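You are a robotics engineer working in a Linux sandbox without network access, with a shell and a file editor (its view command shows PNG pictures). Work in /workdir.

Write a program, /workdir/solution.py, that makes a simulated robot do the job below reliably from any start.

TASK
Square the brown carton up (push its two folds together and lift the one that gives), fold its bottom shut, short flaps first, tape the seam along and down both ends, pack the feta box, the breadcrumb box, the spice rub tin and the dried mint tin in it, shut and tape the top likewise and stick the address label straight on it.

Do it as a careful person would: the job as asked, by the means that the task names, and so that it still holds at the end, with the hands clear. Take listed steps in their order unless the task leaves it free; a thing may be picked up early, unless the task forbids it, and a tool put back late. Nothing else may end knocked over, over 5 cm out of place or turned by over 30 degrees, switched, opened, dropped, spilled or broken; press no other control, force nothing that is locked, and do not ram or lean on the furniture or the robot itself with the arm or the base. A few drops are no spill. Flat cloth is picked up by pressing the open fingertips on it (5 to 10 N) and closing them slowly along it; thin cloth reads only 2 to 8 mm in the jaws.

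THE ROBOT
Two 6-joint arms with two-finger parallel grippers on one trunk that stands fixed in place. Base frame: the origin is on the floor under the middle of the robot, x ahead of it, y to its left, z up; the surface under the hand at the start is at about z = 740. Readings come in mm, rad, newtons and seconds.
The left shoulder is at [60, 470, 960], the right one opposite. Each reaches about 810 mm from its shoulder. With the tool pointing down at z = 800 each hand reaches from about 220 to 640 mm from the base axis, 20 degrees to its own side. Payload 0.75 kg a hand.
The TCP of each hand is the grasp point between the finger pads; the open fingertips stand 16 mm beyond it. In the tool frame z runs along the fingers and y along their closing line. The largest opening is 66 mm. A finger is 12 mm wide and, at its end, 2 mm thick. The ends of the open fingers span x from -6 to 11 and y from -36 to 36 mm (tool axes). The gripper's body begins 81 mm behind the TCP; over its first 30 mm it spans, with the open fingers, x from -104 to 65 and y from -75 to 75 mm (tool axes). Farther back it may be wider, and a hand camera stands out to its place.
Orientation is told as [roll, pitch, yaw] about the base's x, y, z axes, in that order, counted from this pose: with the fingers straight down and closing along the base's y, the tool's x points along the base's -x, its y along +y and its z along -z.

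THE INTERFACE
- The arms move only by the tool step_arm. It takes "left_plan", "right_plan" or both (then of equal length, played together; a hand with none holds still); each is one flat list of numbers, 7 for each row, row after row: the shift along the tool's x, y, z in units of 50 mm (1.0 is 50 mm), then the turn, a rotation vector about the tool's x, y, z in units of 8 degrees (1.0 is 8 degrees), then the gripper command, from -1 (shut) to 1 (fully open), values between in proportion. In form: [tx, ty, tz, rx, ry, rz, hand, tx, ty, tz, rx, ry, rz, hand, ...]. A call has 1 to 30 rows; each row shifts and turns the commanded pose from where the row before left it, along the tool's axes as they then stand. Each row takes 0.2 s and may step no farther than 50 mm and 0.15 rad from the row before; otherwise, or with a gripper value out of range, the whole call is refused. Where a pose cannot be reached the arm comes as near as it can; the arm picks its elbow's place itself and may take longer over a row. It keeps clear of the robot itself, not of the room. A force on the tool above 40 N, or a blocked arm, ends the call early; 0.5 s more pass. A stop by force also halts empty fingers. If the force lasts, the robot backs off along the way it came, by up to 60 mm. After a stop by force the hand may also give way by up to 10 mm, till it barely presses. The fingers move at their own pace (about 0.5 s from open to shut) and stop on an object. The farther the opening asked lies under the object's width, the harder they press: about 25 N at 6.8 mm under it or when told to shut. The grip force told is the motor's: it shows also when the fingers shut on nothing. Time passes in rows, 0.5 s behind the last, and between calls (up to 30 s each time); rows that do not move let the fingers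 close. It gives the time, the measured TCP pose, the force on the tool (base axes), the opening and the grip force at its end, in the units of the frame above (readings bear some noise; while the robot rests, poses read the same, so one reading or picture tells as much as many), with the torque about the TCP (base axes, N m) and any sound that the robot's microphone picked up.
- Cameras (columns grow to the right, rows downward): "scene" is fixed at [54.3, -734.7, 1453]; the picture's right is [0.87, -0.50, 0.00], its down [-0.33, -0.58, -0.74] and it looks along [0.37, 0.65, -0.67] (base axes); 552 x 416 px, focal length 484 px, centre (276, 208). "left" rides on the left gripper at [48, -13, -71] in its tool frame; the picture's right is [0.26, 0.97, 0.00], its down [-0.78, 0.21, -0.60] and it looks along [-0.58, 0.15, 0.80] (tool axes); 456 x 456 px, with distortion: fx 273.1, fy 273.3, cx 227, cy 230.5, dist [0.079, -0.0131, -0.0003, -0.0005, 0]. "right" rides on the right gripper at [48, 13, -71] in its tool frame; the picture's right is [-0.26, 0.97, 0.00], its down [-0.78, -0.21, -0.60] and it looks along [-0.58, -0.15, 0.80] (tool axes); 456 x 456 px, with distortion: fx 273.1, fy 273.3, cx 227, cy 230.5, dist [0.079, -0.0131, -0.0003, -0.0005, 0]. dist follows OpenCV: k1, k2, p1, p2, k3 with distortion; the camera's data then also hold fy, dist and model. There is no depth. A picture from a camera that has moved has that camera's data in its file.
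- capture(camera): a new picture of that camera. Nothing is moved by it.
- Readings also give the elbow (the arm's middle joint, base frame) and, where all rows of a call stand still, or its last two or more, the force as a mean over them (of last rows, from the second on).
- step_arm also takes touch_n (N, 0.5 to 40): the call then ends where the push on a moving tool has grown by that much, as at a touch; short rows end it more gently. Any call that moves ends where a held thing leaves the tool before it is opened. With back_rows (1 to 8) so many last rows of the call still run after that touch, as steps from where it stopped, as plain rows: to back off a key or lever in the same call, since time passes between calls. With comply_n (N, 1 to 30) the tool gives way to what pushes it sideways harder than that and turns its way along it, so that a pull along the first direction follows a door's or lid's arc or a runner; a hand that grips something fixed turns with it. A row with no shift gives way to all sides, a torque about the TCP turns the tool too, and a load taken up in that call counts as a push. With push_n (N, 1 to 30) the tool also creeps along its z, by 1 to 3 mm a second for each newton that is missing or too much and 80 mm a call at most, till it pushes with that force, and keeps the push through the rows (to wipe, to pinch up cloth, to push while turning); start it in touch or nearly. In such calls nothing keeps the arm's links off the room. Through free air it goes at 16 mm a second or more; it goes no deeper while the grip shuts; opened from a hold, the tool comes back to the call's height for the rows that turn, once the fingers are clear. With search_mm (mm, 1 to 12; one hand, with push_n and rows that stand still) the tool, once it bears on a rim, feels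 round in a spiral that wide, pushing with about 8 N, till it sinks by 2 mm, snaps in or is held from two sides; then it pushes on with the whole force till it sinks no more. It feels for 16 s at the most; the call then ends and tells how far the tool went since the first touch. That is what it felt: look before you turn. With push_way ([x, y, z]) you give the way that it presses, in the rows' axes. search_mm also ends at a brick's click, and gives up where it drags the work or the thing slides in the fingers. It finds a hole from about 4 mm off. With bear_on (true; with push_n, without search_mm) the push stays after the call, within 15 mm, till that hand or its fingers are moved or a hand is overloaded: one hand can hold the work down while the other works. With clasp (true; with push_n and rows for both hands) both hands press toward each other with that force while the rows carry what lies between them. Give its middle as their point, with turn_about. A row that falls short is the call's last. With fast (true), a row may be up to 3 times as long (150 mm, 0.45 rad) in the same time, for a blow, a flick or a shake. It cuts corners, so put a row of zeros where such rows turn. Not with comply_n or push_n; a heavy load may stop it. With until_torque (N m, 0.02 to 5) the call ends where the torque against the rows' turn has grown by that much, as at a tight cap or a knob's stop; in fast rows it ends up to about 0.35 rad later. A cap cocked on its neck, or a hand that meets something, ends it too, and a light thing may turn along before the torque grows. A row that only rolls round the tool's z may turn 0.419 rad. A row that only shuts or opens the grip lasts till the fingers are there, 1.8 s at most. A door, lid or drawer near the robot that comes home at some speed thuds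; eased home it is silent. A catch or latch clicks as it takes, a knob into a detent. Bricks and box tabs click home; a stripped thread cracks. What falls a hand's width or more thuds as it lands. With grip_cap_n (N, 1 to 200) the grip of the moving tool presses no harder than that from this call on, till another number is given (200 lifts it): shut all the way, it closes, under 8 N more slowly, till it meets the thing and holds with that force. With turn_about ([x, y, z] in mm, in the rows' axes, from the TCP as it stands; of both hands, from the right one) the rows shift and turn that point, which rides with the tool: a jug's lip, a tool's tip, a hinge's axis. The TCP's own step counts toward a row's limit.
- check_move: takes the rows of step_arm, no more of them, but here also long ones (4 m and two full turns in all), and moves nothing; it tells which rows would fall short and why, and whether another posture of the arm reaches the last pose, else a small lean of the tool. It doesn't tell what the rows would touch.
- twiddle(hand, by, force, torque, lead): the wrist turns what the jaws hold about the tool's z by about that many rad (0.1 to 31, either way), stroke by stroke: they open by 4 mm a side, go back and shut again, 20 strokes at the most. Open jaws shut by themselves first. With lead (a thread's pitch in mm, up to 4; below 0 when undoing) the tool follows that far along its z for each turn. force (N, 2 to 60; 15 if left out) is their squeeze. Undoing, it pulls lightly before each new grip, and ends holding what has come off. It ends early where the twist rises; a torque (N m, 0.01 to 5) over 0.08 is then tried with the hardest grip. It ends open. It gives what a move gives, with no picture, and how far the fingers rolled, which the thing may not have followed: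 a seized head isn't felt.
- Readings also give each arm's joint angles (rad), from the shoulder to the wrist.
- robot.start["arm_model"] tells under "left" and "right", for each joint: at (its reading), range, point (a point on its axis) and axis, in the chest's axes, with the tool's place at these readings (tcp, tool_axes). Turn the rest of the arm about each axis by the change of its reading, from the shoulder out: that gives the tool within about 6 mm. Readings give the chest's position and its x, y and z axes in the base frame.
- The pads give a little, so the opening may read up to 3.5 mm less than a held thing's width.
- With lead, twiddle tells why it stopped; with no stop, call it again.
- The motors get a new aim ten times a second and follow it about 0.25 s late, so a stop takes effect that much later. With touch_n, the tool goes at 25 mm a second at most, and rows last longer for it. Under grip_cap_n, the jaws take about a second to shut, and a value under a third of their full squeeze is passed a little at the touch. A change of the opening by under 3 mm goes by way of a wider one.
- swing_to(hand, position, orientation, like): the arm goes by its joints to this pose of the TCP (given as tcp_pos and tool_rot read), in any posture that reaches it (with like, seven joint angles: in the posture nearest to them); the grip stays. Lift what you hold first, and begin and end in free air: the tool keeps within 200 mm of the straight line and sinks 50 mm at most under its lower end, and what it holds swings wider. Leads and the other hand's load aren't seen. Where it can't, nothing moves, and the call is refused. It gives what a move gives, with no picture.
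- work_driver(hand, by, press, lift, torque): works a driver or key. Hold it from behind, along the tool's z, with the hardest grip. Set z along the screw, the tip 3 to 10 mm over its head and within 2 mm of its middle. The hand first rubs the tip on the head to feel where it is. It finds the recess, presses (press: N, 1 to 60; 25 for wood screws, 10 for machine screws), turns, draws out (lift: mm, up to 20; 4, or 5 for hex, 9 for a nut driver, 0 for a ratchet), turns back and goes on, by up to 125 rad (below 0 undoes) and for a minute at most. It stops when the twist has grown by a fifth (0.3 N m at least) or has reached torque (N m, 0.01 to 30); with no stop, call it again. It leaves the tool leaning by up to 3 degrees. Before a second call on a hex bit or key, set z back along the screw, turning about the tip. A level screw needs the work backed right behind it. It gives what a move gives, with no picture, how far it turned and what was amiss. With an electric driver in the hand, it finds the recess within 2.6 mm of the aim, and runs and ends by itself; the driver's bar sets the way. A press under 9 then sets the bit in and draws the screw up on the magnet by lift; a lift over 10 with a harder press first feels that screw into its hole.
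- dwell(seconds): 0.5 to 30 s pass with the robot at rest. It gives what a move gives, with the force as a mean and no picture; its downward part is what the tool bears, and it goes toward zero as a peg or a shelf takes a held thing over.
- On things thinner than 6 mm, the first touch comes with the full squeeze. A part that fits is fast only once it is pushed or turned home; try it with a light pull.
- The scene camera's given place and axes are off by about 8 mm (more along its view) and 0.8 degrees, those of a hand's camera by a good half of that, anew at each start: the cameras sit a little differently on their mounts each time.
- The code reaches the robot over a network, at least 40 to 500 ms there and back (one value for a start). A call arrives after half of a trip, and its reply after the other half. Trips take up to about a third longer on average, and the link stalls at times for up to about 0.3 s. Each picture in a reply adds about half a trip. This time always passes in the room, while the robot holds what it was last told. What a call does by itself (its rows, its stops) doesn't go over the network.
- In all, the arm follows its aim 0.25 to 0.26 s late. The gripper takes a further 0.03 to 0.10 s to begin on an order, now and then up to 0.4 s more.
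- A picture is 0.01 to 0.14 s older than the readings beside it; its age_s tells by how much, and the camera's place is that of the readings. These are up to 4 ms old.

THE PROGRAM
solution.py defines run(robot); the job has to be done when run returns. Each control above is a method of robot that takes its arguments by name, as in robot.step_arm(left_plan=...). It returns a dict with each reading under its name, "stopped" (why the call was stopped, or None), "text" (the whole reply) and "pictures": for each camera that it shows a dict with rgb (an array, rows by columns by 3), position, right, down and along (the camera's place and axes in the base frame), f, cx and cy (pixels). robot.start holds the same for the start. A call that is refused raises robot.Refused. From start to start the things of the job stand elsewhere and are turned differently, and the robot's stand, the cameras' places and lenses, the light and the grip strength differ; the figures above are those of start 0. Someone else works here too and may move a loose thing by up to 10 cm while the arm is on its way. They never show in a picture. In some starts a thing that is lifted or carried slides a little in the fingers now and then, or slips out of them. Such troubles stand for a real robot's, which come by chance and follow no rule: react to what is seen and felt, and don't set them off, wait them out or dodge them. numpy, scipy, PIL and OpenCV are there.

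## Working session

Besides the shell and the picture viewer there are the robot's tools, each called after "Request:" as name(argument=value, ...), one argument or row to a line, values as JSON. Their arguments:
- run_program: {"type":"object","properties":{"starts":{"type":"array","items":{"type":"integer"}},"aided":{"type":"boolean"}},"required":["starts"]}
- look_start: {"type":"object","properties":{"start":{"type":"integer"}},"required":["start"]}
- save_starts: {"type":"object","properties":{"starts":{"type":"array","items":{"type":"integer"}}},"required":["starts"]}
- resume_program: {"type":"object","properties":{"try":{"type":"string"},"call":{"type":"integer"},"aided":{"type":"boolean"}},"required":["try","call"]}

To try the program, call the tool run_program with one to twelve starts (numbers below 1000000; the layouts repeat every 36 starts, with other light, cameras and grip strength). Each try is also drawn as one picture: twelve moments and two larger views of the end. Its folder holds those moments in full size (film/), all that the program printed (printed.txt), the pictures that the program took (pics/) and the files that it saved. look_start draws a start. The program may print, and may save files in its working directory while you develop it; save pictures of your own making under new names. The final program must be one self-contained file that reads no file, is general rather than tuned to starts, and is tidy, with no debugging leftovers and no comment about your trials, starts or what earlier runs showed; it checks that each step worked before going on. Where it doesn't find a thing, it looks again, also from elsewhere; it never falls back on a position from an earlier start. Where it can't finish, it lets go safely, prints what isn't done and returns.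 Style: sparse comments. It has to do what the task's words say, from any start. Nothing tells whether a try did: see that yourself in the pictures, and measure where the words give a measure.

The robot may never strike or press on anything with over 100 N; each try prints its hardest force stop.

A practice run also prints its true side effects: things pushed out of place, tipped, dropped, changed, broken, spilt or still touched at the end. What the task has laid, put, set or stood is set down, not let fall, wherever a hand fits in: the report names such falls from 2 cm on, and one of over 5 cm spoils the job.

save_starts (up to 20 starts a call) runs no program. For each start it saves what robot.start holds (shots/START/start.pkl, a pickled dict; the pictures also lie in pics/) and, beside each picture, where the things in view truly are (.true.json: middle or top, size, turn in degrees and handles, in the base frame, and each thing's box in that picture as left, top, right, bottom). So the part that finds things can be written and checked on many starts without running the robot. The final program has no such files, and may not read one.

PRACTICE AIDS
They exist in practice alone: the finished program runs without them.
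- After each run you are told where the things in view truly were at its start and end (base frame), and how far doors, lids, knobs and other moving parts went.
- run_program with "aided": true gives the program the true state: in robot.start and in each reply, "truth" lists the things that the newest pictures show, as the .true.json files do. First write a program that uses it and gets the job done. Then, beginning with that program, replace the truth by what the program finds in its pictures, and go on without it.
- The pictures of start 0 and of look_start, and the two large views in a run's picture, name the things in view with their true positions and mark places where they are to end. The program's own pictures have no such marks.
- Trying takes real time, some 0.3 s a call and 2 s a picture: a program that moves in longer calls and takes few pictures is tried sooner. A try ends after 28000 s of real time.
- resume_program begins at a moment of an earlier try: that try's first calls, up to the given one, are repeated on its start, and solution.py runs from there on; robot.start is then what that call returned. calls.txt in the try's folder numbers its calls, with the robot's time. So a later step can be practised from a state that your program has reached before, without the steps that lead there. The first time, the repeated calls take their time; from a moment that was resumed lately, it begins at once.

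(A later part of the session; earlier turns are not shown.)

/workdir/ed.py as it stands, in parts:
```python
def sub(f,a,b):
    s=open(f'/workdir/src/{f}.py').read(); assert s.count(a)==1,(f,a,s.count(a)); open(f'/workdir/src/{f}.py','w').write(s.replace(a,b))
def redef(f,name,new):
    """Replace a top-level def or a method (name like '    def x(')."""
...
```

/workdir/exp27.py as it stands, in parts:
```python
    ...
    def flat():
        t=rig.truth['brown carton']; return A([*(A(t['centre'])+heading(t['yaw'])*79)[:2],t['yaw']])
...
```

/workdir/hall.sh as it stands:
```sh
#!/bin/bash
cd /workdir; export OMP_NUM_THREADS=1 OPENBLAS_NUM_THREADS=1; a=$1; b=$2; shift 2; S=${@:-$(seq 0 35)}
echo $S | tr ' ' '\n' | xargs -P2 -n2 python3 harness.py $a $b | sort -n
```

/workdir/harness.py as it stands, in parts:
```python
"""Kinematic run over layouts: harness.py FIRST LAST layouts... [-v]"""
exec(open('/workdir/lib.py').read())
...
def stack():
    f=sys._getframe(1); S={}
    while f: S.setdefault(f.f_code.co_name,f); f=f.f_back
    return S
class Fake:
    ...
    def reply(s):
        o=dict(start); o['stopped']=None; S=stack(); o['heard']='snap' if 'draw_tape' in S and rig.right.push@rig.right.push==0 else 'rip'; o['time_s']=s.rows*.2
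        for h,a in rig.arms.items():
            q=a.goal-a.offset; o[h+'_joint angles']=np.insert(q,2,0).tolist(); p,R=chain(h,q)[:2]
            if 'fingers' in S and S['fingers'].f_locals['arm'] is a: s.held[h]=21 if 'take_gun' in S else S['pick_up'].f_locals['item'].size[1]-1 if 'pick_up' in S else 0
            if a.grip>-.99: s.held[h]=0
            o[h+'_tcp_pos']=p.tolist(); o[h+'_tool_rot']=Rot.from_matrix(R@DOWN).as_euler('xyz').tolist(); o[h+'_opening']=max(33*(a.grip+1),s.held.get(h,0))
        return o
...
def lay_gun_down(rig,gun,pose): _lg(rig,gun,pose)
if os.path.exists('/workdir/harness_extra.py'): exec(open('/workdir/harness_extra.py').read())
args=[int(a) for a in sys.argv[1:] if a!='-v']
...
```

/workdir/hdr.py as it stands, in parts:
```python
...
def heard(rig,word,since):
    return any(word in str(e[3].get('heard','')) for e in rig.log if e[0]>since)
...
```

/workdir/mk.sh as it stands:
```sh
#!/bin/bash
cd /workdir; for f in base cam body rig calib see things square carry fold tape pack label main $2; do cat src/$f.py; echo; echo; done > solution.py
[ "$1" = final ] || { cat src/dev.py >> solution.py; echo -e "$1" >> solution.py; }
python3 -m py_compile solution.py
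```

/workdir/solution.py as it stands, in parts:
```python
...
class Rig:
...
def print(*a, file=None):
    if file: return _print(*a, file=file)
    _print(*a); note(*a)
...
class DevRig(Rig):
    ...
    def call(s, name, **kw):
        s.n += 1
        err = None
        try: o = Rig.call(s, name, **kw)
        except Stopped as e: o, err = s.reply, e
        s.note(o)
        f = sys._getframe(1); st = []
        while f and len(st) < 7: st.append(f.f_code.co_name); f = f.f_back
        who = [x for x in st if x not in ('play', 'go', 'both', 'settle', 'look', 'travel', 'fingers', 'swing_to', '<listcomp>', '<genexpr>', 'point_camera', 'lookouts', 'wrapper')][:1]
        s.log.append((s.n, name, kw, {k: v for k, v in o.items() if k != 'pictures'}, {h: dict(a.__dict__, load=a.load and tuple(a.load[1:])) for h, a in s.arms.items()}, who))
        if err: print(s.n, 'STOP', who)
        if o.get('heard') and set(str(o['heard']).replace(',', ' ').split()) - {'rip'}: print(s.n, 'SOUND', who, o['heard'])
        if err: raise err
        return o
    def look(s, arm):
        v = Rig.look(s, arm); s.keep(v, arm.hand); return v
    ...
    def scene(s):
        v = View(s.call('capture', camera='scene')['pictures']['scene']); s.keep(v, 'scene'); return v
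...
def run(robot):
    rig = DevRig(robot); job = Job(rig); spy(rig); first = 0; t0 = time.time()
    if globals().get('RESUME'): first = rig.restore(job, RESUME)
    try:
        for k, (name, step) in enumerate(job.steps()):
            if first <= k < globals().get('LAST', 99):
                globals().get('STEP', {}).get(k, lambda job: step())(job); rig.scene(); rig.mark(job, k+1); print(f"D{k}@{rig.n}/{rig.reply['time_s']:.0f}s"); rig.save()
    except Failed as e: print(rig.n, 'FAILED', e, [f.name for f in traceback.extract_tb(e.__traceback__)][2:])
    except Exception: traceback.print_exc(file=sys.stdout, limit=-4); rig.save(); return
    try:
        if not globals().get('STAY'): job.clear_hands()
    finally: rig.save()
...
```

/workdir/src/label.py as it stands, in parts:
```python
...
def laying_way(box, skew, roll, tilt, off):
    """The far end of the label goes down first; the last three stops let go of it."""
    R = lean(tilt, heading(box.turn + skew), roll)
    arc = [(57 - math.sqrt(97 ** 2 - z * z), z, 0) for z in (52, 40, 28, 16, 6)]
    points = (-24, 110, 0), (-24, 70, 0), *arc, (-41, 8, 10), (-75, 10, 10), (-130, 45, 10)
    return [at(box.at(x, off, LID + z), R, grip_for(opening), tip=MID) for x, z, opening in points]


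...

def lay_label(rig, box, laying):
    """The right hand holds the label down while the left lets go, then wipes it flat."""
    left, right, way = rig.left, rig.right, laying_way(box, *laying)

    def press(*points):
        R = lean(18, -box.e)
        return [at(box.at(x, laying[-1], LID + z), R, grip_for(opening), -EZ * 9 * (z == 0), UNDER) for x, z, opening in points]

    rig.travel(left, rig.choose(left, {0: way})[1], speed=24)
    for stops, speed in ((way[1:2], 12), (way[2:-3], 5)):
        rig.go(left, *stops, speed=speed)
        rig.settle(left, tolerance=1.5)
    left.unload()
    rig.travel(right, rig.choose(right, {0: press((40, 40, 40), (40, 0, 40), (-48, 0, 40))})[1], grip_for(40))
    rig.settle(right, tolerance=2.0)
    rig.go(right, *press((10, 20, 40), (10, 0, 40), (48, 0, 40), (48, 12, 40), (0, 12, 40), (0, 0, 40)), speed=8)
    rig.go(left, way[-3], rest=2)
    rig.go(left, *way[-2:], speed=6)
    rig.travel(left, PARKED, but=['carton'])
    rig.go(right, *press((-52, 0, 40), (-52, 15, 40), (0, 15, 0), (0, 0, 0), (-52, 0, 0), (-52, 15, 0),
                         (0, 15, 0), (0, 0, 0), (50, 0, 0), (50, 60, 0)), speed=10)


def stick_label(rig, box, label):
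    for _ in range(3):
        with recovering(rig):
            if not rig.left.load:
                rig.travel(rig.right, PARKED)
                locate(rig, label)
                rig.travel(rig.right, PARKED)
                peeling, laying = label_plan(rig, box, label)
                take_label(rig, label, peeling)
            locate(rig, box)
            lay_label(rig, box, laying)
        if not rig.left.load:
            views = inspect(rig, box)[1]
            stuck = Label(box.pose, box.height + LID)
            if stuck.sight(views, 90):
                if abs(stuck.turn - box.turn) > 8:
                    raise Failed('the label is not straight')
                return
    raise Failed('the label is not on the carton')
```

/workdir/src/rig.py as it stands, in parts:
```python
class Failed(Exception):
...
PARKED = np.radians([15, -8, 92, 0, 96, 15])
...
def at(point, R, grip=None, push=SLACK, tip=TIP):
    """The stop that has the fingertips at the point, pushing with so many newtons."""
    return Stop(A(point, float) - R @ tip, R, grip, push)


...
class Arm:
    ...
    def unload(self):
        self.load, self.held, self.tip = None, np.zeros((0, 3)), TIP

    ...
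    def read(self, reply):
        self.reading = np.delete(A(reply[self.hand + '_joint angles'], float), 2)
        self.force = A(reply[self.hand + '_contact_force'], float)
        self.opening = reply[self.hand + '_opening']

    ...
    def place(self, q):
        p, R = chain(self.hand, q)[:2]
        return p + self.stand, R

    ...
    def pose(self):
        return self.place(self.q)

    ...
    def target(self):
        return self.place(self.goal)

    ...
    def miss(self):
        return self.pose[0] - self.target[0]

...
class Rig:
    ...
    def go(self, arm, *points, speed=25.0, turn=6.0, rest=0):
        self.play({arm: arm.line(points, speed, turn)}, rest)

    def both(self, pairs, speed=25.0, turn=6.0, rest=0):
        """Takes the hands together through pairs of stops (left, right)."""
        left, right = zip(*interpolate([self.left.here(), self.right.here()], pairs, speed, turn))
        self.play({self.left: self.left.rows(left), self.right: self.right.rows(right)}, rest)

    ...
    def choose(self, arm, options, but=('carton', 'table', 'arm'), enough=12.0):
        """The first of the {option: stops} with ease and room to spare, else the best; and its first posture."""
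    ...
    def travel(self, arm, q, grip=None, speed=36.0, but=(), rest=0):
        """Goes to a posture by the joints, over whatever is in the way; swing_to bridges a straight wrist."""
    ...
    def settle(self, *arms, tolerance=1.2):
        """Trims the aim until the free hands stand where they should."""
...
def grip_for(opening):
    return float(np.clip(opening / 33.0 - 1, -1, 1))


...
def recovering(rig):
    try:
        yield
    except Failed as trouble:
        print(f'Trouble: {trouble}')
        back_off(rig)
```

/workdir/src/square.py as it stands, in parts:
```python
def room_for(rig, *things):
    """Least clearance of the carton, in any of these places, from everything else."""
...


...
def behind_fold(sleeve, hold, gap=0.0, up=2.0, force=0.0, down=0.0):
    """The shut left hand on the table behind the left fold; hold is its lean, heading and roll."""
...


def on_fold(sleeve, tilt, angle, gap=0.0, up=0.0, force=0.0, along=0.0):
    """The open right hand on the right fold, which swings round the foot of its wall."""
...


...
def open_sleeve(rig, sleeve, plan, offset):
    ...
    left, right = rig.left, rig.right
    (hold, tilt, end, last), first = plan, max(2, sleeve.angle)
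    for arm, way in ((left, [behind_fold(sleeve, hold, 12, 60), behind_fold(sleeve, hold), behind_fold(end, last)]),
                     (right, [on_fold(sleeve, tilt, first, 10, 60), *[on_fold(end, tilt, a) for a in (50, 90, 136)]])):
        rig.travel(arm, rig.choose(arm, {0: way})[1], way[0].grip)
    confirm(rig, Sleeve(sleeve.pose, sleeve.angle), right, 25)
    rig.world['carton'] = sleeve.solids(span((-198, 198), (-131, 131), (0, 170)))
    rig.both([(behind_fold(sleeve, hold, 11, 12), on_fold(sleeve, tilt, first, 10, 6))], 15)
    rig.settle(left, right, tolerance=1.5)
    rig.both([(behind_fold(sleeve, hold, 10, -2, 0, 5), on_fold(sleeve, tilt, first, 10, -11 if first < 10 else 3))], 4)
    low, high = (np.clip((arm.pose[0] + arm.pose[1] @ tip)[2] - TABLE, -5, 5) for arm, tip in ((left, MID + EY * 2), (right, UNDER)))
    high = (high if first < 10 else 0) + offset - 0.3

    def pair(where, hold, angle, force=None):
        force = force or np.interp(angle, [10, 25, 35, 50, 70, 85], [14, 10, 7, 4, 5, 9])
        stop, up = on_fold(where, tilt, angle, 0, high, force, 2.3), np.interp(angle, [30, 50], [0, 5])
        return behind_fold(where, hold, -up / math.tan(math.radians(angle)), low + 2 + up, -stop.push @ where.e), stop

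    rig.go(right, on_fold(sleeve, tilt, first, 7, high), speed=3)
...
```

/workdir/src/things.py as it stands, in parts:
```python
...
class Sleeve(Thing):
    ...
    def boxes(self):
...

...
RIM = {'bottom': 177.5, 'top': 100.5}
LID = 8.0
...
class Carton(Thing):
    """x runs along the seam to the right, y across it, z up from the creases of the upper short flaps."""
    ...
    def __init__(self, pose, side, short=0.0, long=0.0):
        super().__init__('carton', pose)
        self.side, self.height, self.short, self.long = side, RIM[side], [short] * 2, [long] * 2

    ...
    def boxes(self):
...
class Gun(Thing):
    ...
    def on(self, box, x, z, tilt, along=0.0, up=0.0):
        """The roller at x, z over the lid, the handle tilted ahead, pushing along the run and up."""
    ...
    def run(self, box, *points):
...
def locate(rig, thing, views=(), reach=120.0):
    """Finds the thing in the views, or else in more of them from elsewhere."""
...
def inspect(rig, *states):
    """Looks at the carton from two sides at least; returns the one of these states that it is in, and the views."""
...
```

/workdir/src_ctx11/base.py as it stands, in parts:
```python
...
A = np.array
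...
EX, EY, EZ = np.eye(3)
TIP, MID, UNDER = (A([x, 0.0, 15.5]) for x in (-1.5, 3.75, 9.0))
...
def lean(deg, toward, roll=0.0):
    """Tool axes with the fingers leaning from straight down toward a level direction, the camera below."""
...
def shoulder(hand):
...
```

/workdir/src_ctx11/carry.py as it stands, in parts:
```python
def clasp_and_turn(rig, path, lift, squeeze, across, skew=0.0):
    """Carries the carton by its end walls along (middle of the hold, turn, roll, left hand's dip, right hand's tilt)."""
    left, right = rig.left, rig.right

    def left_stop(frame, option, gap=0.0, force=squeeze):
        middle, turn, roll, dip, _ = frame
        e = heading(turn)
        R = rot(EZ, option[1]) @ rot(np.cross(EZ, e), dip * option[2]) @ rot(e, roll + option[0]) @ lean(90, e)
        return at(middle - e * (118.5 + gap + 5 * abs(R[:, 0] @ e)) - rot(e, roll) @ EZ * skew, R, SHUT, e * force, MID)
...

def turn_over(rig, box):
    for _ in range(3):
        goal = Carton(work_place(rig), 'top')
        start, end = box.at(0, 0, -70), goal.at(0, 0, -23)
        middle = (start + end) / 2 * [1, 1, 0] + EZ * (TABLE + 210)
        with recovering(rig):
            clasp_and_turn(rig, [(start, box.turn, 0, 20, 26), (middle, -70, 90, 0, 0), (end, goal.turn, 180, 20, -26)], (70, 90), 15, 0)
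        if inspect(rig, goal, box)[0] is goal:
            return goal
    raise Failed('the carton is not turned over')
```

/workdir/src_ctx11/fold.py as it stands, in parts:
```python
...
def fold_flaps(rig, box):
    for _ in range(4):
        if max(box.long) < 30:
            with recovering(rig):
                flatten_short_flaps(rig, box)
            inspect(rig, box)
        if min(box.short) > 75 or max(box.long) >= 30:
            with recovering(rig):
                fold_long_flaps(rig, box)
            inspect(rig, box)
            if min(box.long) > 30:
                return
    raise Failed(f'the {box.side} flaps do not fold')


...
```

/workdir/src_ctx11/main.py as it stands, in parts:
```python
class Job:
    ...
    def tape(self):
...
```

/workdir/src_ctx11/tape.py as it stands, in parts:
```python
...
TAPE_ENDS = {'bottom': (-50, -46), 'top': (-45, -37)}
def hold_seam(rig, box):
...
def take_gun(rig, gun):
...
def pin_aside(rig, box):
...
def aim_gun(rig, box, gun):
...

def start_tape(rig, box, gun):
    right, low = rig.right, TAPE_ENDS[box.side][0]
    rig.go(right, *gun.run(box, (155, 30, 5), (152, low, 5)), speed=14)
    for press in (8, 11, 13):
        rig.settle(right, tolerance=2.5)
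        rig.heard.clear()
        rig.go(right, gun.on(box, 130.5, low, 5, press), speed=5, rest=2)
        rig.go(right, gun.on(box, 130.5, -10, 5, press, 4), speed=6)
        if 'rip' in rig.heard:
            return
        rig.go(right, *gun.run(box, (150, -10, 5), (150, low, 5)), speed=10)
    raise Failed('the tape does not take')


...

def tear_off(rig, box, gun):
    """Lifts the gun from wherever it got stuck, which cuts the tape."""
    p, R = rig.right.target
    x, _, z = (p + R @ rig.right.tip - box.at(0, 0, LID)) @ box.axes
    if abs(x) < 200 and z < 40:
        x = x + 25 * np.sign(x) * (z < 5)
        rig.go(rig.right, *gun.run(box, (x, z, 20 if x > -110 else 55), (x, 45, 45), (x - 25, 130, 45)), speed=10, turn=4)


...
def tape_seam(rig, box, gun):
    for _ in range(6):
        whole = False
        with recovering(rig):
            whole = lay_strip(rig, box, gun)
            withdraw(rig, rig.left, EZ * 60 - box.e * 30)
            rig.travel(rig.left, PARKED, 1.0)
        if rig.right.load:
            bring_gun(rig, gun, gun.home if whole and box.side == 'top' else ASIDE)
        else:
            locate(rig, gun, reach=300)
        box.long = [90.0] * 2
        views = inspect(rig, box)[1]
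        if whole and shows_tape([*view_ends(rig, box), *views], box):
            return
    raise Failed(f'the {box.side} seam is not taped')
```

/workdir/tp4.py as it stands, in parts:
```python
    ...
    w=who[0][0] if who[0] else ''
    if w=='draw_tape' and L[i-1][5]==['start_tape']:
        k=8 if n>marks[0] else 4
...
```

```bash
cd /workdir; cp -r src src_ctx12; cat ed.py; cat > /tmp/e1.py <<'E'
from ed import *
redef('tape','draw_tape','''def cross_edge(rig, box, gun, width):
    """Where the roller catches on the edge, the gun turns in the fingers and pries them open."""
    for rise in (17, 25):
        rig.go(rig.right, *gun.run(box, (127, rise - 13, 5, 7, 3), (123, rise, 5, 6, 2), (111, rise - 1, 6, 5, -1), (101, 12, 8, 4, -11)), speed=4)
        if rig.right.opening < width + 1:
            return
    raise Failed('the roller does not get over the edge')


def draw_tape(rig, box, gun, width):
    """Over the near edge, along the seam and down the far end; tells whether the strip is in one piece."""
    right, low = rig.right, TAPE_ENDS[box.side][1]

    def roll(*points, speed=9):
        rig.go(right, *gun.run(box, *points), speed=speed)
        if 'snap' in rig.heard or right.opening > width + 3:
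            raise Failed('the tape does not run along the seam')

    rig.heard.clear()
    cross_edge(rig, box, gun, width)
    roll((35, 12, 12, 4, -11))
    pin_aside(rig, box)
    roll((-50, 12, 15, 4, -11), (-100, 12, 18, 3, -9))
    level = right.miss[2]
    for x in range(-113, -145, -5):
        roll((x, 12, 19, 3, -9), speed=5)
        if right.miss[2] < level - 6:
            break
    if right.miss[2] > level - 3.5:
        raise Failed('the roller does not find the far edge')
    rig.go(right, *gun.run(box, (-131, 3, 30, -1, -7), (-130.5, -2, 50, -5, -5), (-130.5, -4, 72, -7, -4),
                           (-130.5, -18, 70, -10, -4), (-130.5, -28, 68, -12, -3)), speed=7, turn=4)
    whole = 'snap' not in rig.heard
    rig.go(right, gun.on(box, -130.5, low, 66, -12, -3), speed=7, rest=1)
    rig.go(right, *gun.run(box, (-131, low + 2, 60, -6), (-165, low, 52), (-170, 60, 52)), speed=10, turn=4, rest=2)
    for z in (90, 130):
        if rig.heard[-1:] != ['snap']:
            rig.go(right, gun.on(box, -170, z, 45), speed=10, rest=4)
    if 'snap' not in rig.heard:
        raise Failed('the tape is not cut')
    return whole
''')
redef('tape','tear_off','''def tear_off(rig, box, gun):
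    """Lifts the gun from wherever it got stuck, which cuts the tape."""
    p, R = rig.right.target
    x, _, z = (p + R @ rig.right.tip - box.at(0, 0, LID)) @ box.axes
    if abs(x) < 200 and z < 40:
        x, tilt = x + 25 * np.sign(x) * (z < 5 or x > 90), 20 if x > -110 or z > 5 else 55
        rig.go(rig.right, *gun.run(box, (x, z, tilt), (x, 45, tilt), (x, 135, np.interp(x, [-100, 30], [45, 25]))), speed=10, turn=4, rest=3)
''')
sub('tape','''    try:
        start_tape(rig, box, gun)
        return draw_tape(rig, box, gun)''','''    width = rig.right.opening
    try:
        start_tape(rig, box, gun)
        return draw_tape(rig, box, gun, width)''')
sub('tape','''        whole = False
        with recovering(rig):''','''        whole = False
        centre_up(rig, box)
        with recovering(rig):''')
sub('square',"on_fold(sleeve, tilt, first, 10, -11 if first < 10 else 3))], 4)","on_fold(sleeve, tilt, first, 10, -depth if first < 10 else 3))], 4)")
sub('square',"""    rig.settle(left, right, tolerance=1.5)
    rig.both([(behind_fold(sleeve, hold, 10, -2""","""    rig.settle(left, right, tolerance=1.5)
    depth = np.interp(math.dist(right.target[0][:2], shoulder('right')[:2]), [280, 380], [7.5, 11])
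    rig.both([(behind_fold(sleeve, hold, 10, -2""")
sub('things',"self.side, self.height, self.short, self.long = side, RIM[side], [short] * 2, [long] * 2","self.side, self.height, self.home, self.short, self.long = side, RIM[side], self.pose, [short] * 2, [long] * 2")
sub('carry','''def turn_over(rig, box):''','''def centre_up(rig, box):
    """Puts the carton back where the hands can work on it, if it has been shifted."""
    for _ in range(2):
        if math.dist(box.pose[:2], box.home[:2]) < 32 and abs(box.turn - box.home[2]) < 12:
            return
        with recovering(rig):
            clasp_and_turn(rig, [(Carton(pose, box.side).at(0, 0, CLASP[box.side]), pose[2], 0, 20, 26) for pose in (box.pose, box.home)], (10, 10), 15, 0)
            box.place(box.home)
        inspect(rig, box)


def turn_over(rig, box):''')
sub('carry',"start, end = box.at(0, 0, -70), goal.at(0, 0, -23)","start, end = box.at(0, 0, CLASP['bottom']), goal.at(0, 0, CLASP['top'])")
sub('carry',"def clasp_and_turn(","CLASP = {'bottom': -70, 'top': -23}\n\n\ndef clasp_and_turn(")
sub('fold','''    for _ in range(4):
        if max(box.long) < 30:''','''    for _ in range(4):
        centre_up(rig, box)
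        if max(box.long) < 30:''')
sub('fold','''    for _ in range(3):
        with recovering(rig):
            spread_long_flaps''','''    for _ in range(3):
        centre_up(rig, box)
        with recovering(rig):
            spread_long_flaps''')
redef('label','lay_label','''def lay_label(rig, box, laying):
    """The right hand pats the label down while the left lets go, then wipes it flat."""
    left, right, way = rig.left, rig.right, laying_way(box, *laying)

    def over(x, z, opening=42, force=0):
        return at(box.at(x, laying[-1], LID + z), lean(18, -box.e), grip_for(opening), -EZ * force, UNDER)

    def pats(*places):
        return [over(x, z, force=9 * (z == 0)) for x in places for z in (11, 0, 0, 0, 11)]

    def wipe(x):
        return over(0, 15, 0), over(0, 0, 0, 6), over(x, 0, 0, 5), over(x, 15, 0)

    rig.travel(left, rig.choose(left, {0: way})[1], speed=24)
    for stops, speed in ((way[1:2], 12), (way[2:-3], 5)):
        rig.go(left, *stops, speed=speed)
        rig.settle(left, tolerance=1.5)
    left.unload()
    rig.travel(right, rig.choose(right, {0: [over(40, 40), over(48, 0), over(-52, 0)]})[1], grip_for(42))
    rig.settle(right, tolerance=2.0)
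    rig.go(right, *pats(12, 30, 48, -2)[:-1], speed=8)
    rig.go(left, way[-3], rest=2)
    rig.go(left, *way[-2:], speed=6)
    rig.travel(left, PARKED, but=['carton'])
    rig.go(right, over(-2, 11), *pats(-19, -36, -52), *wipe(50), *wipe(-52), over(-52, 60, 0), speed=9)
''')
sub('label','''            if not rig.left.load:
                rig.travel(rig.right, PARKED)
                locate(rig, label)''','''            if not rig.left.load:
                centre_up(rig, box)
                rig.travel(rig.right, PARKED)
                locate(rig, label)''')
E
python3 /tmp/e1.py; ls harness_extra.py
```

```text
def sub(f,a,b):
    s=open(f'/workdir/src/{f}.py').read(); assert s.count(a)==1,(f,a,s.count(a)); open(f'/workdir/src/{f}.py','w').write(s.replace(a,b))
def redef(f,name,new):
    """Replace a top-level def or a method (name like '    def x(')."""
    s=open(f'/workdir/src/{f}.py').read(); head=name if 'def ' in name else f'def {name}('
    ind=len(head)-len(head.lstrip()); L=s.split('\n'); I=[i for i,l in enumerate(L) if l.startswith(head)]; assert len(I)==1,(f,name,I); i=I[0]; j=i+1
    while j<len(L) and (not L[j].strip() or len(L[j])-len(L[j].lstrip())>ind): j+=1
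    while not L[j-1].strip(): j-=1
    if not new:
        while j<len(L) and not L[j].strip(): j+=1
    open(f'/workdir/src/{f}.py','w').write('\n'.join(L[:i]+(new.strip('\n').split('\n') if new else [])+L[j:]))ls: cannot access 'harness_extra.py': No such file or directory
```

```bash
cd /workdir; python3 - <<'E'
s=open('harness.py').read()
s=s.replace("q=a.goal-a.offset; o[h+","q=a.goal-a.offset+A([0,.03,0,0,0,0])*(h=='right' and 'roll' in S and 'draw_tape' in S and 'x' in S['draw_tape'].f_locals); o[h+")
s=s.replace("if os.path.exists('/workdir/harness_extra.py'): exec(open('/workdir/harness_extra.py').read())","if os.environ.get('X'): exec(open('/workdir/'+os.environ['X']).read())")
open('harness.py','w').write(s)
E
cat > x_centre.py <<'E'
_cu=centre_up; dice=np.random.default_rng(int(sys.argv[3]))
def centre_up(rig,box):
    if 'fold_flaps' in stack() or 'tape_seam' in stack():
        for _ in range(30):
            d=A([*dice.uniform(-75,75,2),dice.uniform(-25,25)]); box.place(box.home+d)
            if room_for(rig,box)>0: break
        else: box.place(box.home)
        rig.world['carton']=box.boxes(); _cu(rig,box); rig.notes.append(f"{box.side[0]}{d.round().astype(int)}{'' if math.dist(box.pose[:2],box.home[:2])<32 else 'NO'}"); box.place(box.home); rig.world['carton']=box.boxes()
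E
X=x_centre.py ./hall.sh 3 9 0 1 2 3 4 5 6 7 | cut -c1-420
```

```text
0 ok t=1055 p=71 cpu=14 b[ 21 -35 -23] b[-73  47  21]NO set_down:r=2 t[16 34  2] t[ 65  47 -25] pin_aside:l:lim=-1 Trouble: the left arm finds no room to work
1 ok t=1083 p=71 cpu=10 b[ 54 -70  11]NO b[-49  54   2] set_down:r=2 t[-30 -12 -24] t[-56  26   7] pin_aside:l:lim=-1 Trouble: the right arm finds no room to work
2 ok t=1080 p=69 cpu=15 clasp_and_turn:r=1 b[-36 -30  16] clasp_and_turn:l=4 b[-61  15  11] set_down:r=2 t[-47 -67 -11] t[ 24   9 -17] pin_aside:l:lim=-1
3 ok t=1059 p=73 cpu=12 b[-10  25  -4] b[20 70  9]NO set_down:r=2 t[-16 -47  -8] t[ 2 59 14]NO pin_aside:l:lim=-1 Trouble: the right arm finds no room to work
4 ok t=1080 p=75 cpu=11 b[66  2 24]NO b[-63  16  -6] set_down:r=2 t[ 45 -49  19]NO t[ 7 60 -1] pin_aside:l:lim=-1 Trouble: the right arm finds no room to work
5 ok t=1071 p=73 cpu=12 b[-10  43  24]NO b[-20  70  21]NO set_down:r=2 clasp_and_turn:l=4 t[-48  16  10] t[ 66  25 -18] pin_aside:l:lim=-1 Trouble: the right arm finds no room to work
6 ok t=1017 p=71 cpu=10 b[  6 -24  -7] b[-19  73   7] set_down:r=2 t[ 26 -26   9]NO t[-57 -67  18]NO pin_aside:l:lim=-1 Trouble: the right arm finds no room to work Trouble: the left arm finds no room to work
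7 ok t=1051 p=73 cpu=11 b[-74  72  16]NO b[ 43 -68 -15] set_down:r=2 t[ 52 -10   6]NO t[-57 -47   0] pin_aside:l:lim=-1 Trouble: the right arm finds no room to work Trouble: the left arm finds no room to work
```

```bash
cd /workdir; cat > /tmp/e2.py <<'E'
from ed import *
redef('carry','centre_up','''def centre_up(rig, box):
    """Puts the carton back where the hands can work on it, if it has been shifted."""
    for dip, tilt in ((20, 26), (32, 38), (8, 14), (40, 50), (20, 26)):
        if math.dist(box.pose[:2], box.home[:2]) < 32 and abs(box.turn - box.home[2]) < 12:
            return
        path = [(Carton(pose, box.side).at(0, 0, CLASP[box.side]), pose[2], 0, dip, tilt) for pose in (box.pose, box.home)]
        with recovering(rig):
            clasp_and_turn(rig, path, (10, 10), 15, 0)
            box.place(box.home)
        inspect(rig, box)
''')
E
python3 /tmp/e2.py; X=x_centre.py ./hall.sh 3 9 0 1 2 3 4 5 6 7 | sed 's/Trouble: the//g; s/arm finds no room to work//g; s/set_down:r=2//; s/pin_aside:l:lim=-1//' | cut -c1-420
```

```text
0 ok t=1082 p=71 cpu=14 b[ 21 -35 -23] b[-73  47  21]  t[16 34  2] t[ 65  47 -25]   left 
1 ok t=1125 p=77 cpu=13 b[ 54 -70  11]NO b[-49  54   2]  t[-30 -12 -24] t[-56  26   7]   right 
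2 ok t=1080 p=69 cpu=15 clasp_and_turn:r=1 b[-36 -30  16] clasp_and_turn:l=4 b[-61  15  11]  t[-47 -67 -11] t[ 24   9 -17] 
3 ok t=1098 p=73 cpu=14 b[-10  25  -4] clasp_and_turn:r=1 b[20 70  9]  t[-16 -47  -8] clasp_and_turn:r=4 t[ 2 59 14]   right 
4 ok t=1152 p=87 cpu=15 b[66  2 24]NO b[-63  16  -6]  t[ 45 -49  19]NO t[ 7 60 -1]   right 
5 ok t=1153 p=83 cpu=18 b[-10  43  24]NO clasp_and_turn:l=4 b[-20  70  21]  clasp_and_turn:l=4 t[-48  16  10] t[ 66  25 -18]   right 
6 ok t=1068 p=75 cpu=13 b[  6 -24  -7] b[-19  73   7]  t[ 26 -26   9] clasp_and_turn:l=-5 t[-57 -67  18] clasp_and_turn:l:deck=-5   right   left 
7 ok t=1125 p=77 cpu=14 b[-74  72  16] b[ 43 -68 -15]  t[ 52 -10   6] t[-57 -47   0]   left   right 
```

```bash
cd /workdir; cat > x_tear.py <<'E'
_ls=lay_strip
def lay_strip(rig,box,gun):
    hold_seam(rig,box); take_gun(rig,gun); aim_gun(rig,box,gun)
    for x,z,t,pin in ((130.5,-10,5,0),(101,12,8,0),(35,12,12,0),(-100,12,18,1),(-143,12,19,0),(-130.5,-40,66,0)):
        try:
            if pin: pin_aside(rig,box)
            rig.go(rig.right,gun.on(box,x,z,t)); tear_off(rig,box,gun)
        except Failed as e: rig.notes.append(f'{box.side}{x}:{e}')
    return True
E
X=x_tear.py ./hall.sh 3 9 0 2 | cut -c1-420; ./hall.sh 0 10 0 2 15 30 | cut -c1-300
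```

```text
0 ok t=963 p=61 cpu=12 set_down:r=2 pin_aside:l:lim=-1
2 ok t=963 p=61 cpu=12 set_down:r=2 pin_aside:l:lim=-1
0 ok t=1039 p=65 cpu=13 drag2[-13 -16  18] (29,35)/25>[ 340 -150](44,20) set_down:r=2 pin_aside:l:lim=-1
2 ok t=1038 p=65 cpu=13 drag2[-78 -48   4] (35,20)/25>[ 315 -175](44,20) set_down:r=2 pin_aside:l:lim=-1
15 ok t=1055 p=67 cpu=16 drag2[-87 -23   0] drag2[-4 -2 15] (35,35)/25>[ 315 -175](44,5) set_down:r=4 pin_aside:l:lim=-1
30 ok t=1033 p=65 cpu=12 drag2[-42 -45   0] (29,35)/25>[ 375 -135](44,5) set_down:r=-1 pin_aside:l:lim=-1
```

```bash
cd /workdir; cat > /tmp/e3.py <<'E'
from ed import *
sub('dev','''    def look(s, arm):''','''    def go(s, arm, *a, **k):
        Rig.go(s, arm, *a, **k); f = sys._getframe(1)
        if f.f_code.co_name == 'cross_edge' and arm.opening > f.f_locals['width']+1: print(s.n, 'EDGE', arm.opening); s.look(s.left); s.scene()
    def look(s, arm):''')
sub('dev',"'lookouts', 'wrapper')","'lookouts', 'wrapper', 'roll')")
sub('dev',"{'rip'}: print(s.n, 'SOUND'","{'rip'}: (note if who == ['draw_tape'] else print)(s.n, 'SOUND'")
sub('dev',"""print(f"D{k}@{rig.n}/{rig.reply['time_s']:.0f}s")""","""(print if k == 9 else note)(f"D{k}@{rig.n}/{rig.reply['time_s']:.0f}s")""")
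E
python3 /tmp/e3.py; ./mk.sh 'LAST=10'; python3 -c "import ast;ast.parse(open('solution.py').read())"
```

```text
(no output)
```

Request:
run_program(
  starts=[72,73,76,77,78,80,81,84,85,89,91,92],
  aided=true,
)

```text
start 72: the program ran to its end; ended at 1066 s after 435 calls; force stops 0; side effects: none; picture: runs/067_start72/film.png
truly, at the start (base frame, mm): brown carton middle [440.0, -204.0, 742.0], turned -118.0 degrees; feta box middle [331.0, 144.0, 766.0], turned 2.0 degrees; brown carton inside top [401.0, -182.0, 823.0], turned -118.0 degrees; breadcrumb box middle [335.0, 49.0, 768.0], turned 2.0 degrees; spice rub tin middle [441.0, 148.0, 767.0], turned -88.0 degrees; dried mint tin middle [445.0, 52.0, 769.0], turned -88.0 degrees; address label middle [571.0, 67.0, 815.0], turned -104.0 degrees; brown carton left bottom flap middle [380.0, -131.0, 748.0], turned to 0.0 degrees (shut 90.0, open 0.0); goods board middle [381.0, 98.0, 744.0], turned -88.0 degrees; brown carton front bottom flap middle [360.0, -160.0, 742.0], turned to 0.0 degrees (shut 90.0, open 0.0); brown carton left wall middle [457.0, -173.0, 748.0], turned to 2.0 degrees (shut 90.0, open 0.0); brown carton back bottom flap middle [284.0, -301.0, 751.0], turned to 0.0 degrees (shut 90.0, open 0.0); brown carton back wall middle [364.0, -344.0, 751.0], turned to 178.0 degrees (shut 90.0, open 0.0); brown carton right bottom flap middle [270.0, -334.0, 745.0], turned to -0.0 degrees (shut 90.0, open 0.0); brown carton left top flap middle [534.0, -214.0, 748.0], turned to 0.0 degrees (shut 90.0, open 0.0); brown carton right wall middle [347.0, -375.0, 745.0], turned to 2.0 degrees (shut 90.0, open 0.0)
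truly, at the end (base frame, mm): brown carton middle [457.0, -167.0, 792.0], turned -54.0 degrees; feta box middle [331.0, 144.0, 766.0], turned 2.0 degrees; brown carton inside top [390.0, -215.0, 748.0], turned -54.0 degrees; breadcrumb box middle [345.0, 84.0, 768.0], turned 2.0 degrees; spice rub tin middle [441.0, 148.0, 767.0], turned -88.0 degrees; brown carton right top flap middle [459.0, -311.0, 880.0], turned to 0.1 degrees (shut 90.0, open 0.0); brown carton back top flap middle [299.0, -284.0, 867.0], turned to -53.5 degrees (shut 90.0, open 0.0); brown carton right wall middle [459.0, -311.0, 792.0], turned to 88.6 degrees (shut 90.0, open 0.0); brown carton back wall middle [326.0, -265.0, 792.0], turned to 91.4 degrees (shut 90.0, open 0.0); brown carton left top flap middle [323.0, -121.0, 880.0], turned to 0.0 degrees (shut 90.0, open 0.0); brown carton front top flap middle [485.0, -147.0, 864.0], turned to -58.3 degrees (shut 90.0, open 0.0); brown carton right bottom flap middle [435.0, -279.0, 746.0], turned to 89.9 degrees (shut 90.0, open 0.0); brown carton back bottom flap middle [359.0, -242.0, 742.0], turned to 90.1 degrees (shut 90.0, open 0.0); brown carton left wall middle [323.0, -121.0, 792.0], turned to 88.6 degrees (shut 90.0, open 0.0); brown carton front bottom flap middle [423.0, -191.0, 742.0], turned to 90.2 degrees (shut 90.0, open 0.0); brown carton left bottom flap middle [347.0, -154.0, 746.0], turned to 89.9 degrees (shut 90.0, open 0.0)
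truly, parts that move: brown carton left bottom flap turns from 90 (shut) to 0 (open) degrees: 0 at the start, 0 to 144.2 on the way, 89.9 at the end; brown carton front bottom flap turns from 90 (shut) to 0 (open) degrees: 0 at the start, 0 to 90.3 on the way, 90.2 at the end; brown carton left wall turns from 90 (shut) to 0 (open) degrees: 2 at the start, 2 to 135.1 on the way, 88.6 at the end; brown carton back bottom flap turns from 90 (shut) to 0 (open) degrees: 0 at the start, 0 to 90.3 on the way, 90.1 at the end; brown carton back wall turns from 90 (shut) to 0 (open) degrees: 178 at the start, 45 to 178 on the way, 91.4 at the end; brown carton right bottom flap turns from 90 (shut) to 0 (open) degrees: -0 at the start, -0 to 144.4 on the way, 89.9 at the end; brown carton left top flap turns from 90 (shut) to 0 (open) degrees: 0 at the start, 0 to 0 on the way, 0 at the end; brown carton right wall turns from 90 (shut) to 0 (open) degrees: 2 at the start, 2 to 135.1 on the way, 88.6 at the end
Trouble: the carton did not show from close by
Trouble: the carton has been moved
Trouble: the fold did not give
Trouble: the breadcrumb box has been moved
Trouble: the breadcrumb box is out of reach
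Trouble: the breadcrumb box is out of reach
Trouble: the breadcrumb box is out of reach
Trouble: the breadcrumb box is out of reach
Trouble: the breadcrumb box is out of reach
Trouble: the breadcrumb box is out of reach
Trouble: the breadcrumb box is out of reach
Trouble: the breadcrumb box is out of reach
432 FAILED the breadcrumb box is not in the carton ['fill', 'pack_all', 'pack']

start 73: the simulator could not run this start; take another

start 76: the simulator could not run this start; take another

start 77: the simulator could not run this start; take another

start 78: the program ran to its end; ended at 1281 s after 565 calls; force stops 0; side effects: none; picture: runs/067_start78/film.png
truly, at the start (base frame, mm): brown carton middle [406.0, -197.0, 742.0], turned -61.0 degrees; feta box middle [337.0, 238.0, 766.0], turned -1.0 degrees; brown carton inside top [367.0, -219.0, 823.0], turned -61.0 degrees; breadcrumb box middle [336.0, 142.0, 768.0], turned -1.0 degrees; spice rub tin middle [447.0, 237.0, 767.0], turned -91.0 degrees; dried mint tin middle [446.0, 141.0, 769.0], turned -91.0 degrees; address label middle [587.0, 88.0, 815.0], turned -86.0 degrees; brown carton left bottom flap middle [313.0, -209.0, 748.0], turned to 0.0 degrees (shut 90.0, open 0.0); brown carton left wall middle [389.0, -166.0, 748.0], turned to 2.0 degrees (shut 90.0, open 0.0); brown carton front bottom flap middle [326.0, -241.0, 742.0], turned to 0.0 degrees (shut 90.0, open 0.0); brown carton left top flap middle [466.0, -124.0, 748.0], turned to 0.0 degrees (shut 90.0, open 0.0); brown carton front top flap middle [486.0, -153.0, 742.0], turned to 0.0 degrees (shut 90.0, open 0.0); brown carton back bottom flap middle [404.0, -381.0, 751.0], turned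 to 0.0 degrees (shut 90.0, open 0.0); brown carton back wall middle [484.0, -337.0, 751.0], turned to 178.0 degrees (shut 90.0, open 0.0); goods board middle [385.0, 189.0, 744.0], turned -91.0 degrees; brown carton right wall middle [501.0, -368.0, 745.0], turned to 2.0 degrees (shut 90.0, open 0.0)
truly, at the end (base frame, mm): brown carton middle [463.0, -165.0, 792.0], turned -53.0 degrees; address label middle [374.0, -239.0, 845.0], turned -143.0 degrees; brown carton right top flap middle [445.0, -277.0, 839.0], turned to 89.9 degrees (shut 90.0, open 0.0); brown carton back top flap middle [368.0, -242.0, 843.0], turned to 90.2 degrees (shut 90.0, open 0.0); brown carton back wall middle [335.0, -267.0, 792.0], turned to 91.4 degrees (shut 90.0, open 0.0); brown carton front top flap middle [431.0, -189.0, 843.0], turned to 90.2 degrees (shut 90.0, open 0.0); brown carton right wall middle [470.0, -309.0, 792.0], turned to 88.6 degrees (shut 90.0, open 0.0); brown carton left top flap middle [354.0, -155.0, 839.0], turned to 89.9 degrees (shut 90.0, open 0.0); red tape gun middle [431.0, -555.0, 769.0], turned -10.0 degrees; goods board middle [385.0, 189.0, 744.0], turned -91.0 degrees; brown carton left wall middle [328.0, -123.0, 792.0], turned to 88.6 degrees (shut 90.0, open 0.0)
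truly, parts that move: brown carton left bottom flap turns from 90 (shut) to 0 (open) degrees: 0 at the start, 0 to 144.2 on the way, 89.8 at the end; brown carton left wall turns from 90 (shut) to 0 (open) degrees: 2 at the start, 2 to 135.1 on the way, 88.6 at the end; brown carton front bottom flap turns from 90 (shut) to 0 (open) degrees: 0 at the start, 0 to 90.4 on the way, 90 at the end; brown carton left top flap turns from 90 (shut) to 0 (open) degrees: 0 at the start, 0 to 144 on the way, 89.9 at the end; brown carton front top flap turns from 90 (shut) to 0 (open) degrees: 0 at the start, -103.2 to 90.3 on the way, 90.2 at the end; brown carton back bottom flap turns from 90 (shut) to 0 (open) degrees: 0 at the start, 0 to 90.4 on the way, 90 at the end; brown carton back wall turns from 90 (shut) to 0 (open) degrees: 178 at the start, 45 to 178 on the way, 91.4 at the end; brown carton right wall turns from 90 (shut) to 0 (open) degrees: 2 at the start, 2 to 135.1 on the way, 88.6 at the end
D9@562/1273s

start 80: the simulator could not run this start; take another

start 81: the simulator could not run this start; take another

start 84: the simulator could not run this start; take another

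start 85: the simulator could not run this start; take another

start 89: the program did not end by itself; ended at 63 s after 32 calls; force stops 0; side effects: none; picture: runs/067_start89/film.png
truly, at the start (base frame, mm): feta box middle [459.0, 255.0, 766.0], turned -78.0 degrees; brown carton inside top [449.0, -134.0, 823.0], turned -111.0 degrees; breadcrumb box middle [366.0, 234.0, 768.0], turned -78.0 degrees; spice rub tin middle [483.0, 148.0, 767.0], turned -168.0 degrees; dried mint tin middle [390.0, 127.0, 769.0], turned -168.0 degrees; address label middle [642.0, 87.0, 815.0], turned -85.0 degrees; brown carton front bottom flap middle [405.0, -117.0, 742.0], turned to 0.0 degrees (shut 90.0, open 0.0); brown carton left bottom flap middle [422.0, -86.0, 748.0], turned to 0.0 degrees (shut 90.0, open 0.0); brown carton left wall middle [503.0, -118.0, 748.0], turned to 2.0 degrees (shut 90.0, open 0.0); brown carton back bottom flap middle [347.0, -266.0, 751.0], turned to 0.0 degrees (shut 90.0, open 0.0); brown carton back wall middle [432.0, -300.0, 751.0], turned to 178.0 degrees (shut 90.0, open 0.0); brown carton left top flap middle [585.0, -150.0, 748.0], turned to 0.0 degrees (shut 90.0, open 0.0); brown carton front top flap middle [575.0, -184.0, 742.0], turned to 0.0 degrees (shut 90.0, open 0.0); brown carton back top flap middle [517.0, -333.0, 751.0], turned to 0.0 degrees (shut 90.0, open 0.0); goods board middle [423.0, 198.0, 744.0], turned -168.0 degrees; label feeder middle [668.0, 89.0, 777.0], turned -85.0 degrees
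truly, at the end (base frame, mm): brown carton middle [490.0, -151.0, 742.0], turned -111.0 degrees; feta box middle [459.0, 255.0, 766.0], turned -78.0 degrees; brown carton inside top [449.0, -134.0, 823.0], turned -111.0 degrees; breadcrumb box middle [366.0, 234.0, 768.0], turned -78.0 degrees; spice rub tin middle [483.0, 148.0, 767.0], turned -168.0 degrees; dried mint tin middle [390.0, 127.0, 769.0], turned -168.0 degrees; address label middle [642.0, 87.0, 815.0], turned -85.0 degrees; red tape gun middle [463.0, -527.0, 769.0], turned -11.0 degrees; brown carton right wall middle [419.0, -332.0, 745.0], turned to 2.0 degrees (shut 90.0, open 0.0); brown carton right top flap middle [501.0, -364.0, 745.0], turned to -0.0 degrees (shut 90.0, open 0.0); brown carton back wall middle [432.0, -300.0, 751.0], turned to 178.0 degrees (shut 90.0, open 0.0); brown carton back top flap middle [517.0, -333.0, 751.0], turned to 0.0 degrees (shut 90.0, open 0.0); brown carton back bottom flap middle [347.0, -266.0, 751.0], turned to 0.0 degrees (shut 90.0, open 0.0); goods board middle [423.0, 198.0, 744.0], turned -168.0 degrees
truly, parts that move: brown carton front bottom flap turns from 90 (shut) to 0 (open) degrees: 0 at the start, 0 to 0 on the way, 0 at the end; brown carton left bottom flap turns from 90 (shut) to 0 (open) degrees: 0 at the start, 0 to 0 on the way, 0 at the end; brown carton left wall turns from 90 (shut) to 0 (open) degrees: 2 at the start, 2 to 2 on the way, 2 at the end; brown carton back bottom flap turns from 90 (shut) to 0 (open) degrees: 0 at the start, 0 to 0 on the way, 0 at the end; brown carton back wall turns from 90 (shut) to 0 (open) degrees: 178 at the start, 178 to 178 on the way, 178 at the end; brown carton left top flap turns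 from 90 (shut) to 0 (open) degrees: 0 at the start, 0 to 0 on the way, 0 at the end; brown carton front top flap turns from 90 (shut) to 0 (open) degrees: 0 at the start, 0 to 0 on the way, 0 at the end; brown carton back top flap turns from 90 (shut) to 0 (open) degrees: 0 at the start, 0 to 0 on the way, 0 at the end

start 91: the program ran to its end; ended at 1273 s after 555 calls; force stops 0; side effects: none; picture: runs/067_start91/film.png
truly, at the start (base frame, mm): brown carton middle [422.0, -234.0, 742.0], turned -94.0 degrees; feta box middle [329.0, 91.0, 766.0], turned 97.0 degrees; brown carton inside top [377.0, -231.0, 823.0], turned -94.0 degrees; breadcrumb box middle [425.0, 102.0, 768.0], turned 97.0 degrees; spice rub tin middle [317.0, 200.0, 767.0], turned 7.0 degrees; dried mint tin middle [412.0, 211.0, 769.0], turned 7.0 degrees; address label middle [593.0, -38.0, 815.0], turned -108.0 degrees; brown carton front bottom flap middle [331.0, -227.0, 742.0], turned to 0.0 degrees (shut 90.0, open 0.0); brown carton left bottom flap middle [337.0, -193.0, 748.0], turned to 0.0 degrees (shut 90.0, open 0.0); brown carton back bottom flap middle [319.0, -387.0, 751.0], turned to 0.0 degrees (shut 90.0, open 0.0); brown carton left wall middle [424.0, -199.0, 748.0], turned to 2.0 degrees (shut 90.0, open 0.0); brown carton back wall middle [410.0, -393.0, 751.0], turned to 178.0 degrees (shut 90.0, open 0.0); goods board middle [371.0, 144.0, 744.0], turned 7.0 degrees; brown carton right bottom flap middle [321.0, -422.0, 745.0], turned to -0.0 degrees (shut 90.0, open 0.0); brown carton right wall middle [408.0, -429.0, 745.0], turned to 2.0 degrees (shut 90.0, open 0.0); brown carton left top flap middle [511.0, -205.0, 748.0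], turned to 0.0 degrees (shut 90.0, open 0.0)
truly, at the end (base frame, mm): brown carton middle [470.0, -183.0, 792.0], turned -52.0 degrees; address label middle [376.0, -258.0, 845.0], turned -140.0 degrees; brown carton back top flap middle [375.0, -262.0, 843.0], turned to 90.3 degrees (shut 90.0, open 0.0); brown carton right top flap middle [453.0, -295.0, 839.0], turned to 90.0 degrees (shut 90.0, open 0.0); brown carton back wall middle [344.0, -287.0, 792.0], turned to 91.4 degrees (shut 90.0, open 0.0); brown carton front top flap middle [438.0, -208.0, 843.0], turned to 90.2 degrees (shut 90.0, open 0.0); brown carton right wall middle [479.0, -327.0, 792.0], turned to 88.6 degrees (shut 90.0, open 0.0); brown carton left top flap middle [360.0, -175.0, 839.0], turned to 90.0 degrees (shut 90.0, open 0.0); brown carton left wall middle [334.0, -143.0, 792.0], turned to 88.6 degrees (shut 90.0, open 0.0); goods board middle [371.0, 144.0, 744.0], turned 6.0 degrees; red tape gun middle [469.0, -672.0, 769.0], turned 20.0 degrees
truly, parts that move: brown carton front bottom flap turns from 90 (shut) to 0 (open) degrees: 0 at the start, 0 to 90.3 on the way, 90 at the end; brown carton left bottom flap turns from 90 (shut) to 0 (open) degrees: 0 at the start, 0 to 144.5 on the way, 89.7 at the end; brown carton back bottom flap turns from 90 (shut) to 0 (open) degrees: 0 at the start, 0 to 90.3 on the way, 90 at the end; brown carton left wall turns from 90 (shut) to 0 (open) degrees: 2 at the start, 2 to 135 on the way, 88.6 at the end; brown carton back wall turns from 90 (shut) to 0 (open) degrees: 178 at the start, 45 to 178 on the way, 91.4 at the end; brown carton right bottom flap turns from 90 (shut) to 0 (open) degrees: -0 at the start, -0 to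 144.6 on the way, 89.8 at the end; brown carton right wall turns from 90 (shut) to 0 (open) degrees: 2 at the start, 2 to 135 on the way, 88.6 at the end; brown carton left top flap turns from 90 (shut) to 0 (open) degrees: 0 at the start, 0 to 143.4 on the way, 90 at the end
Trouble: the spice rub tin has been moved
D9@552/1264s

start 92: the simulator could not run this start; take another
```

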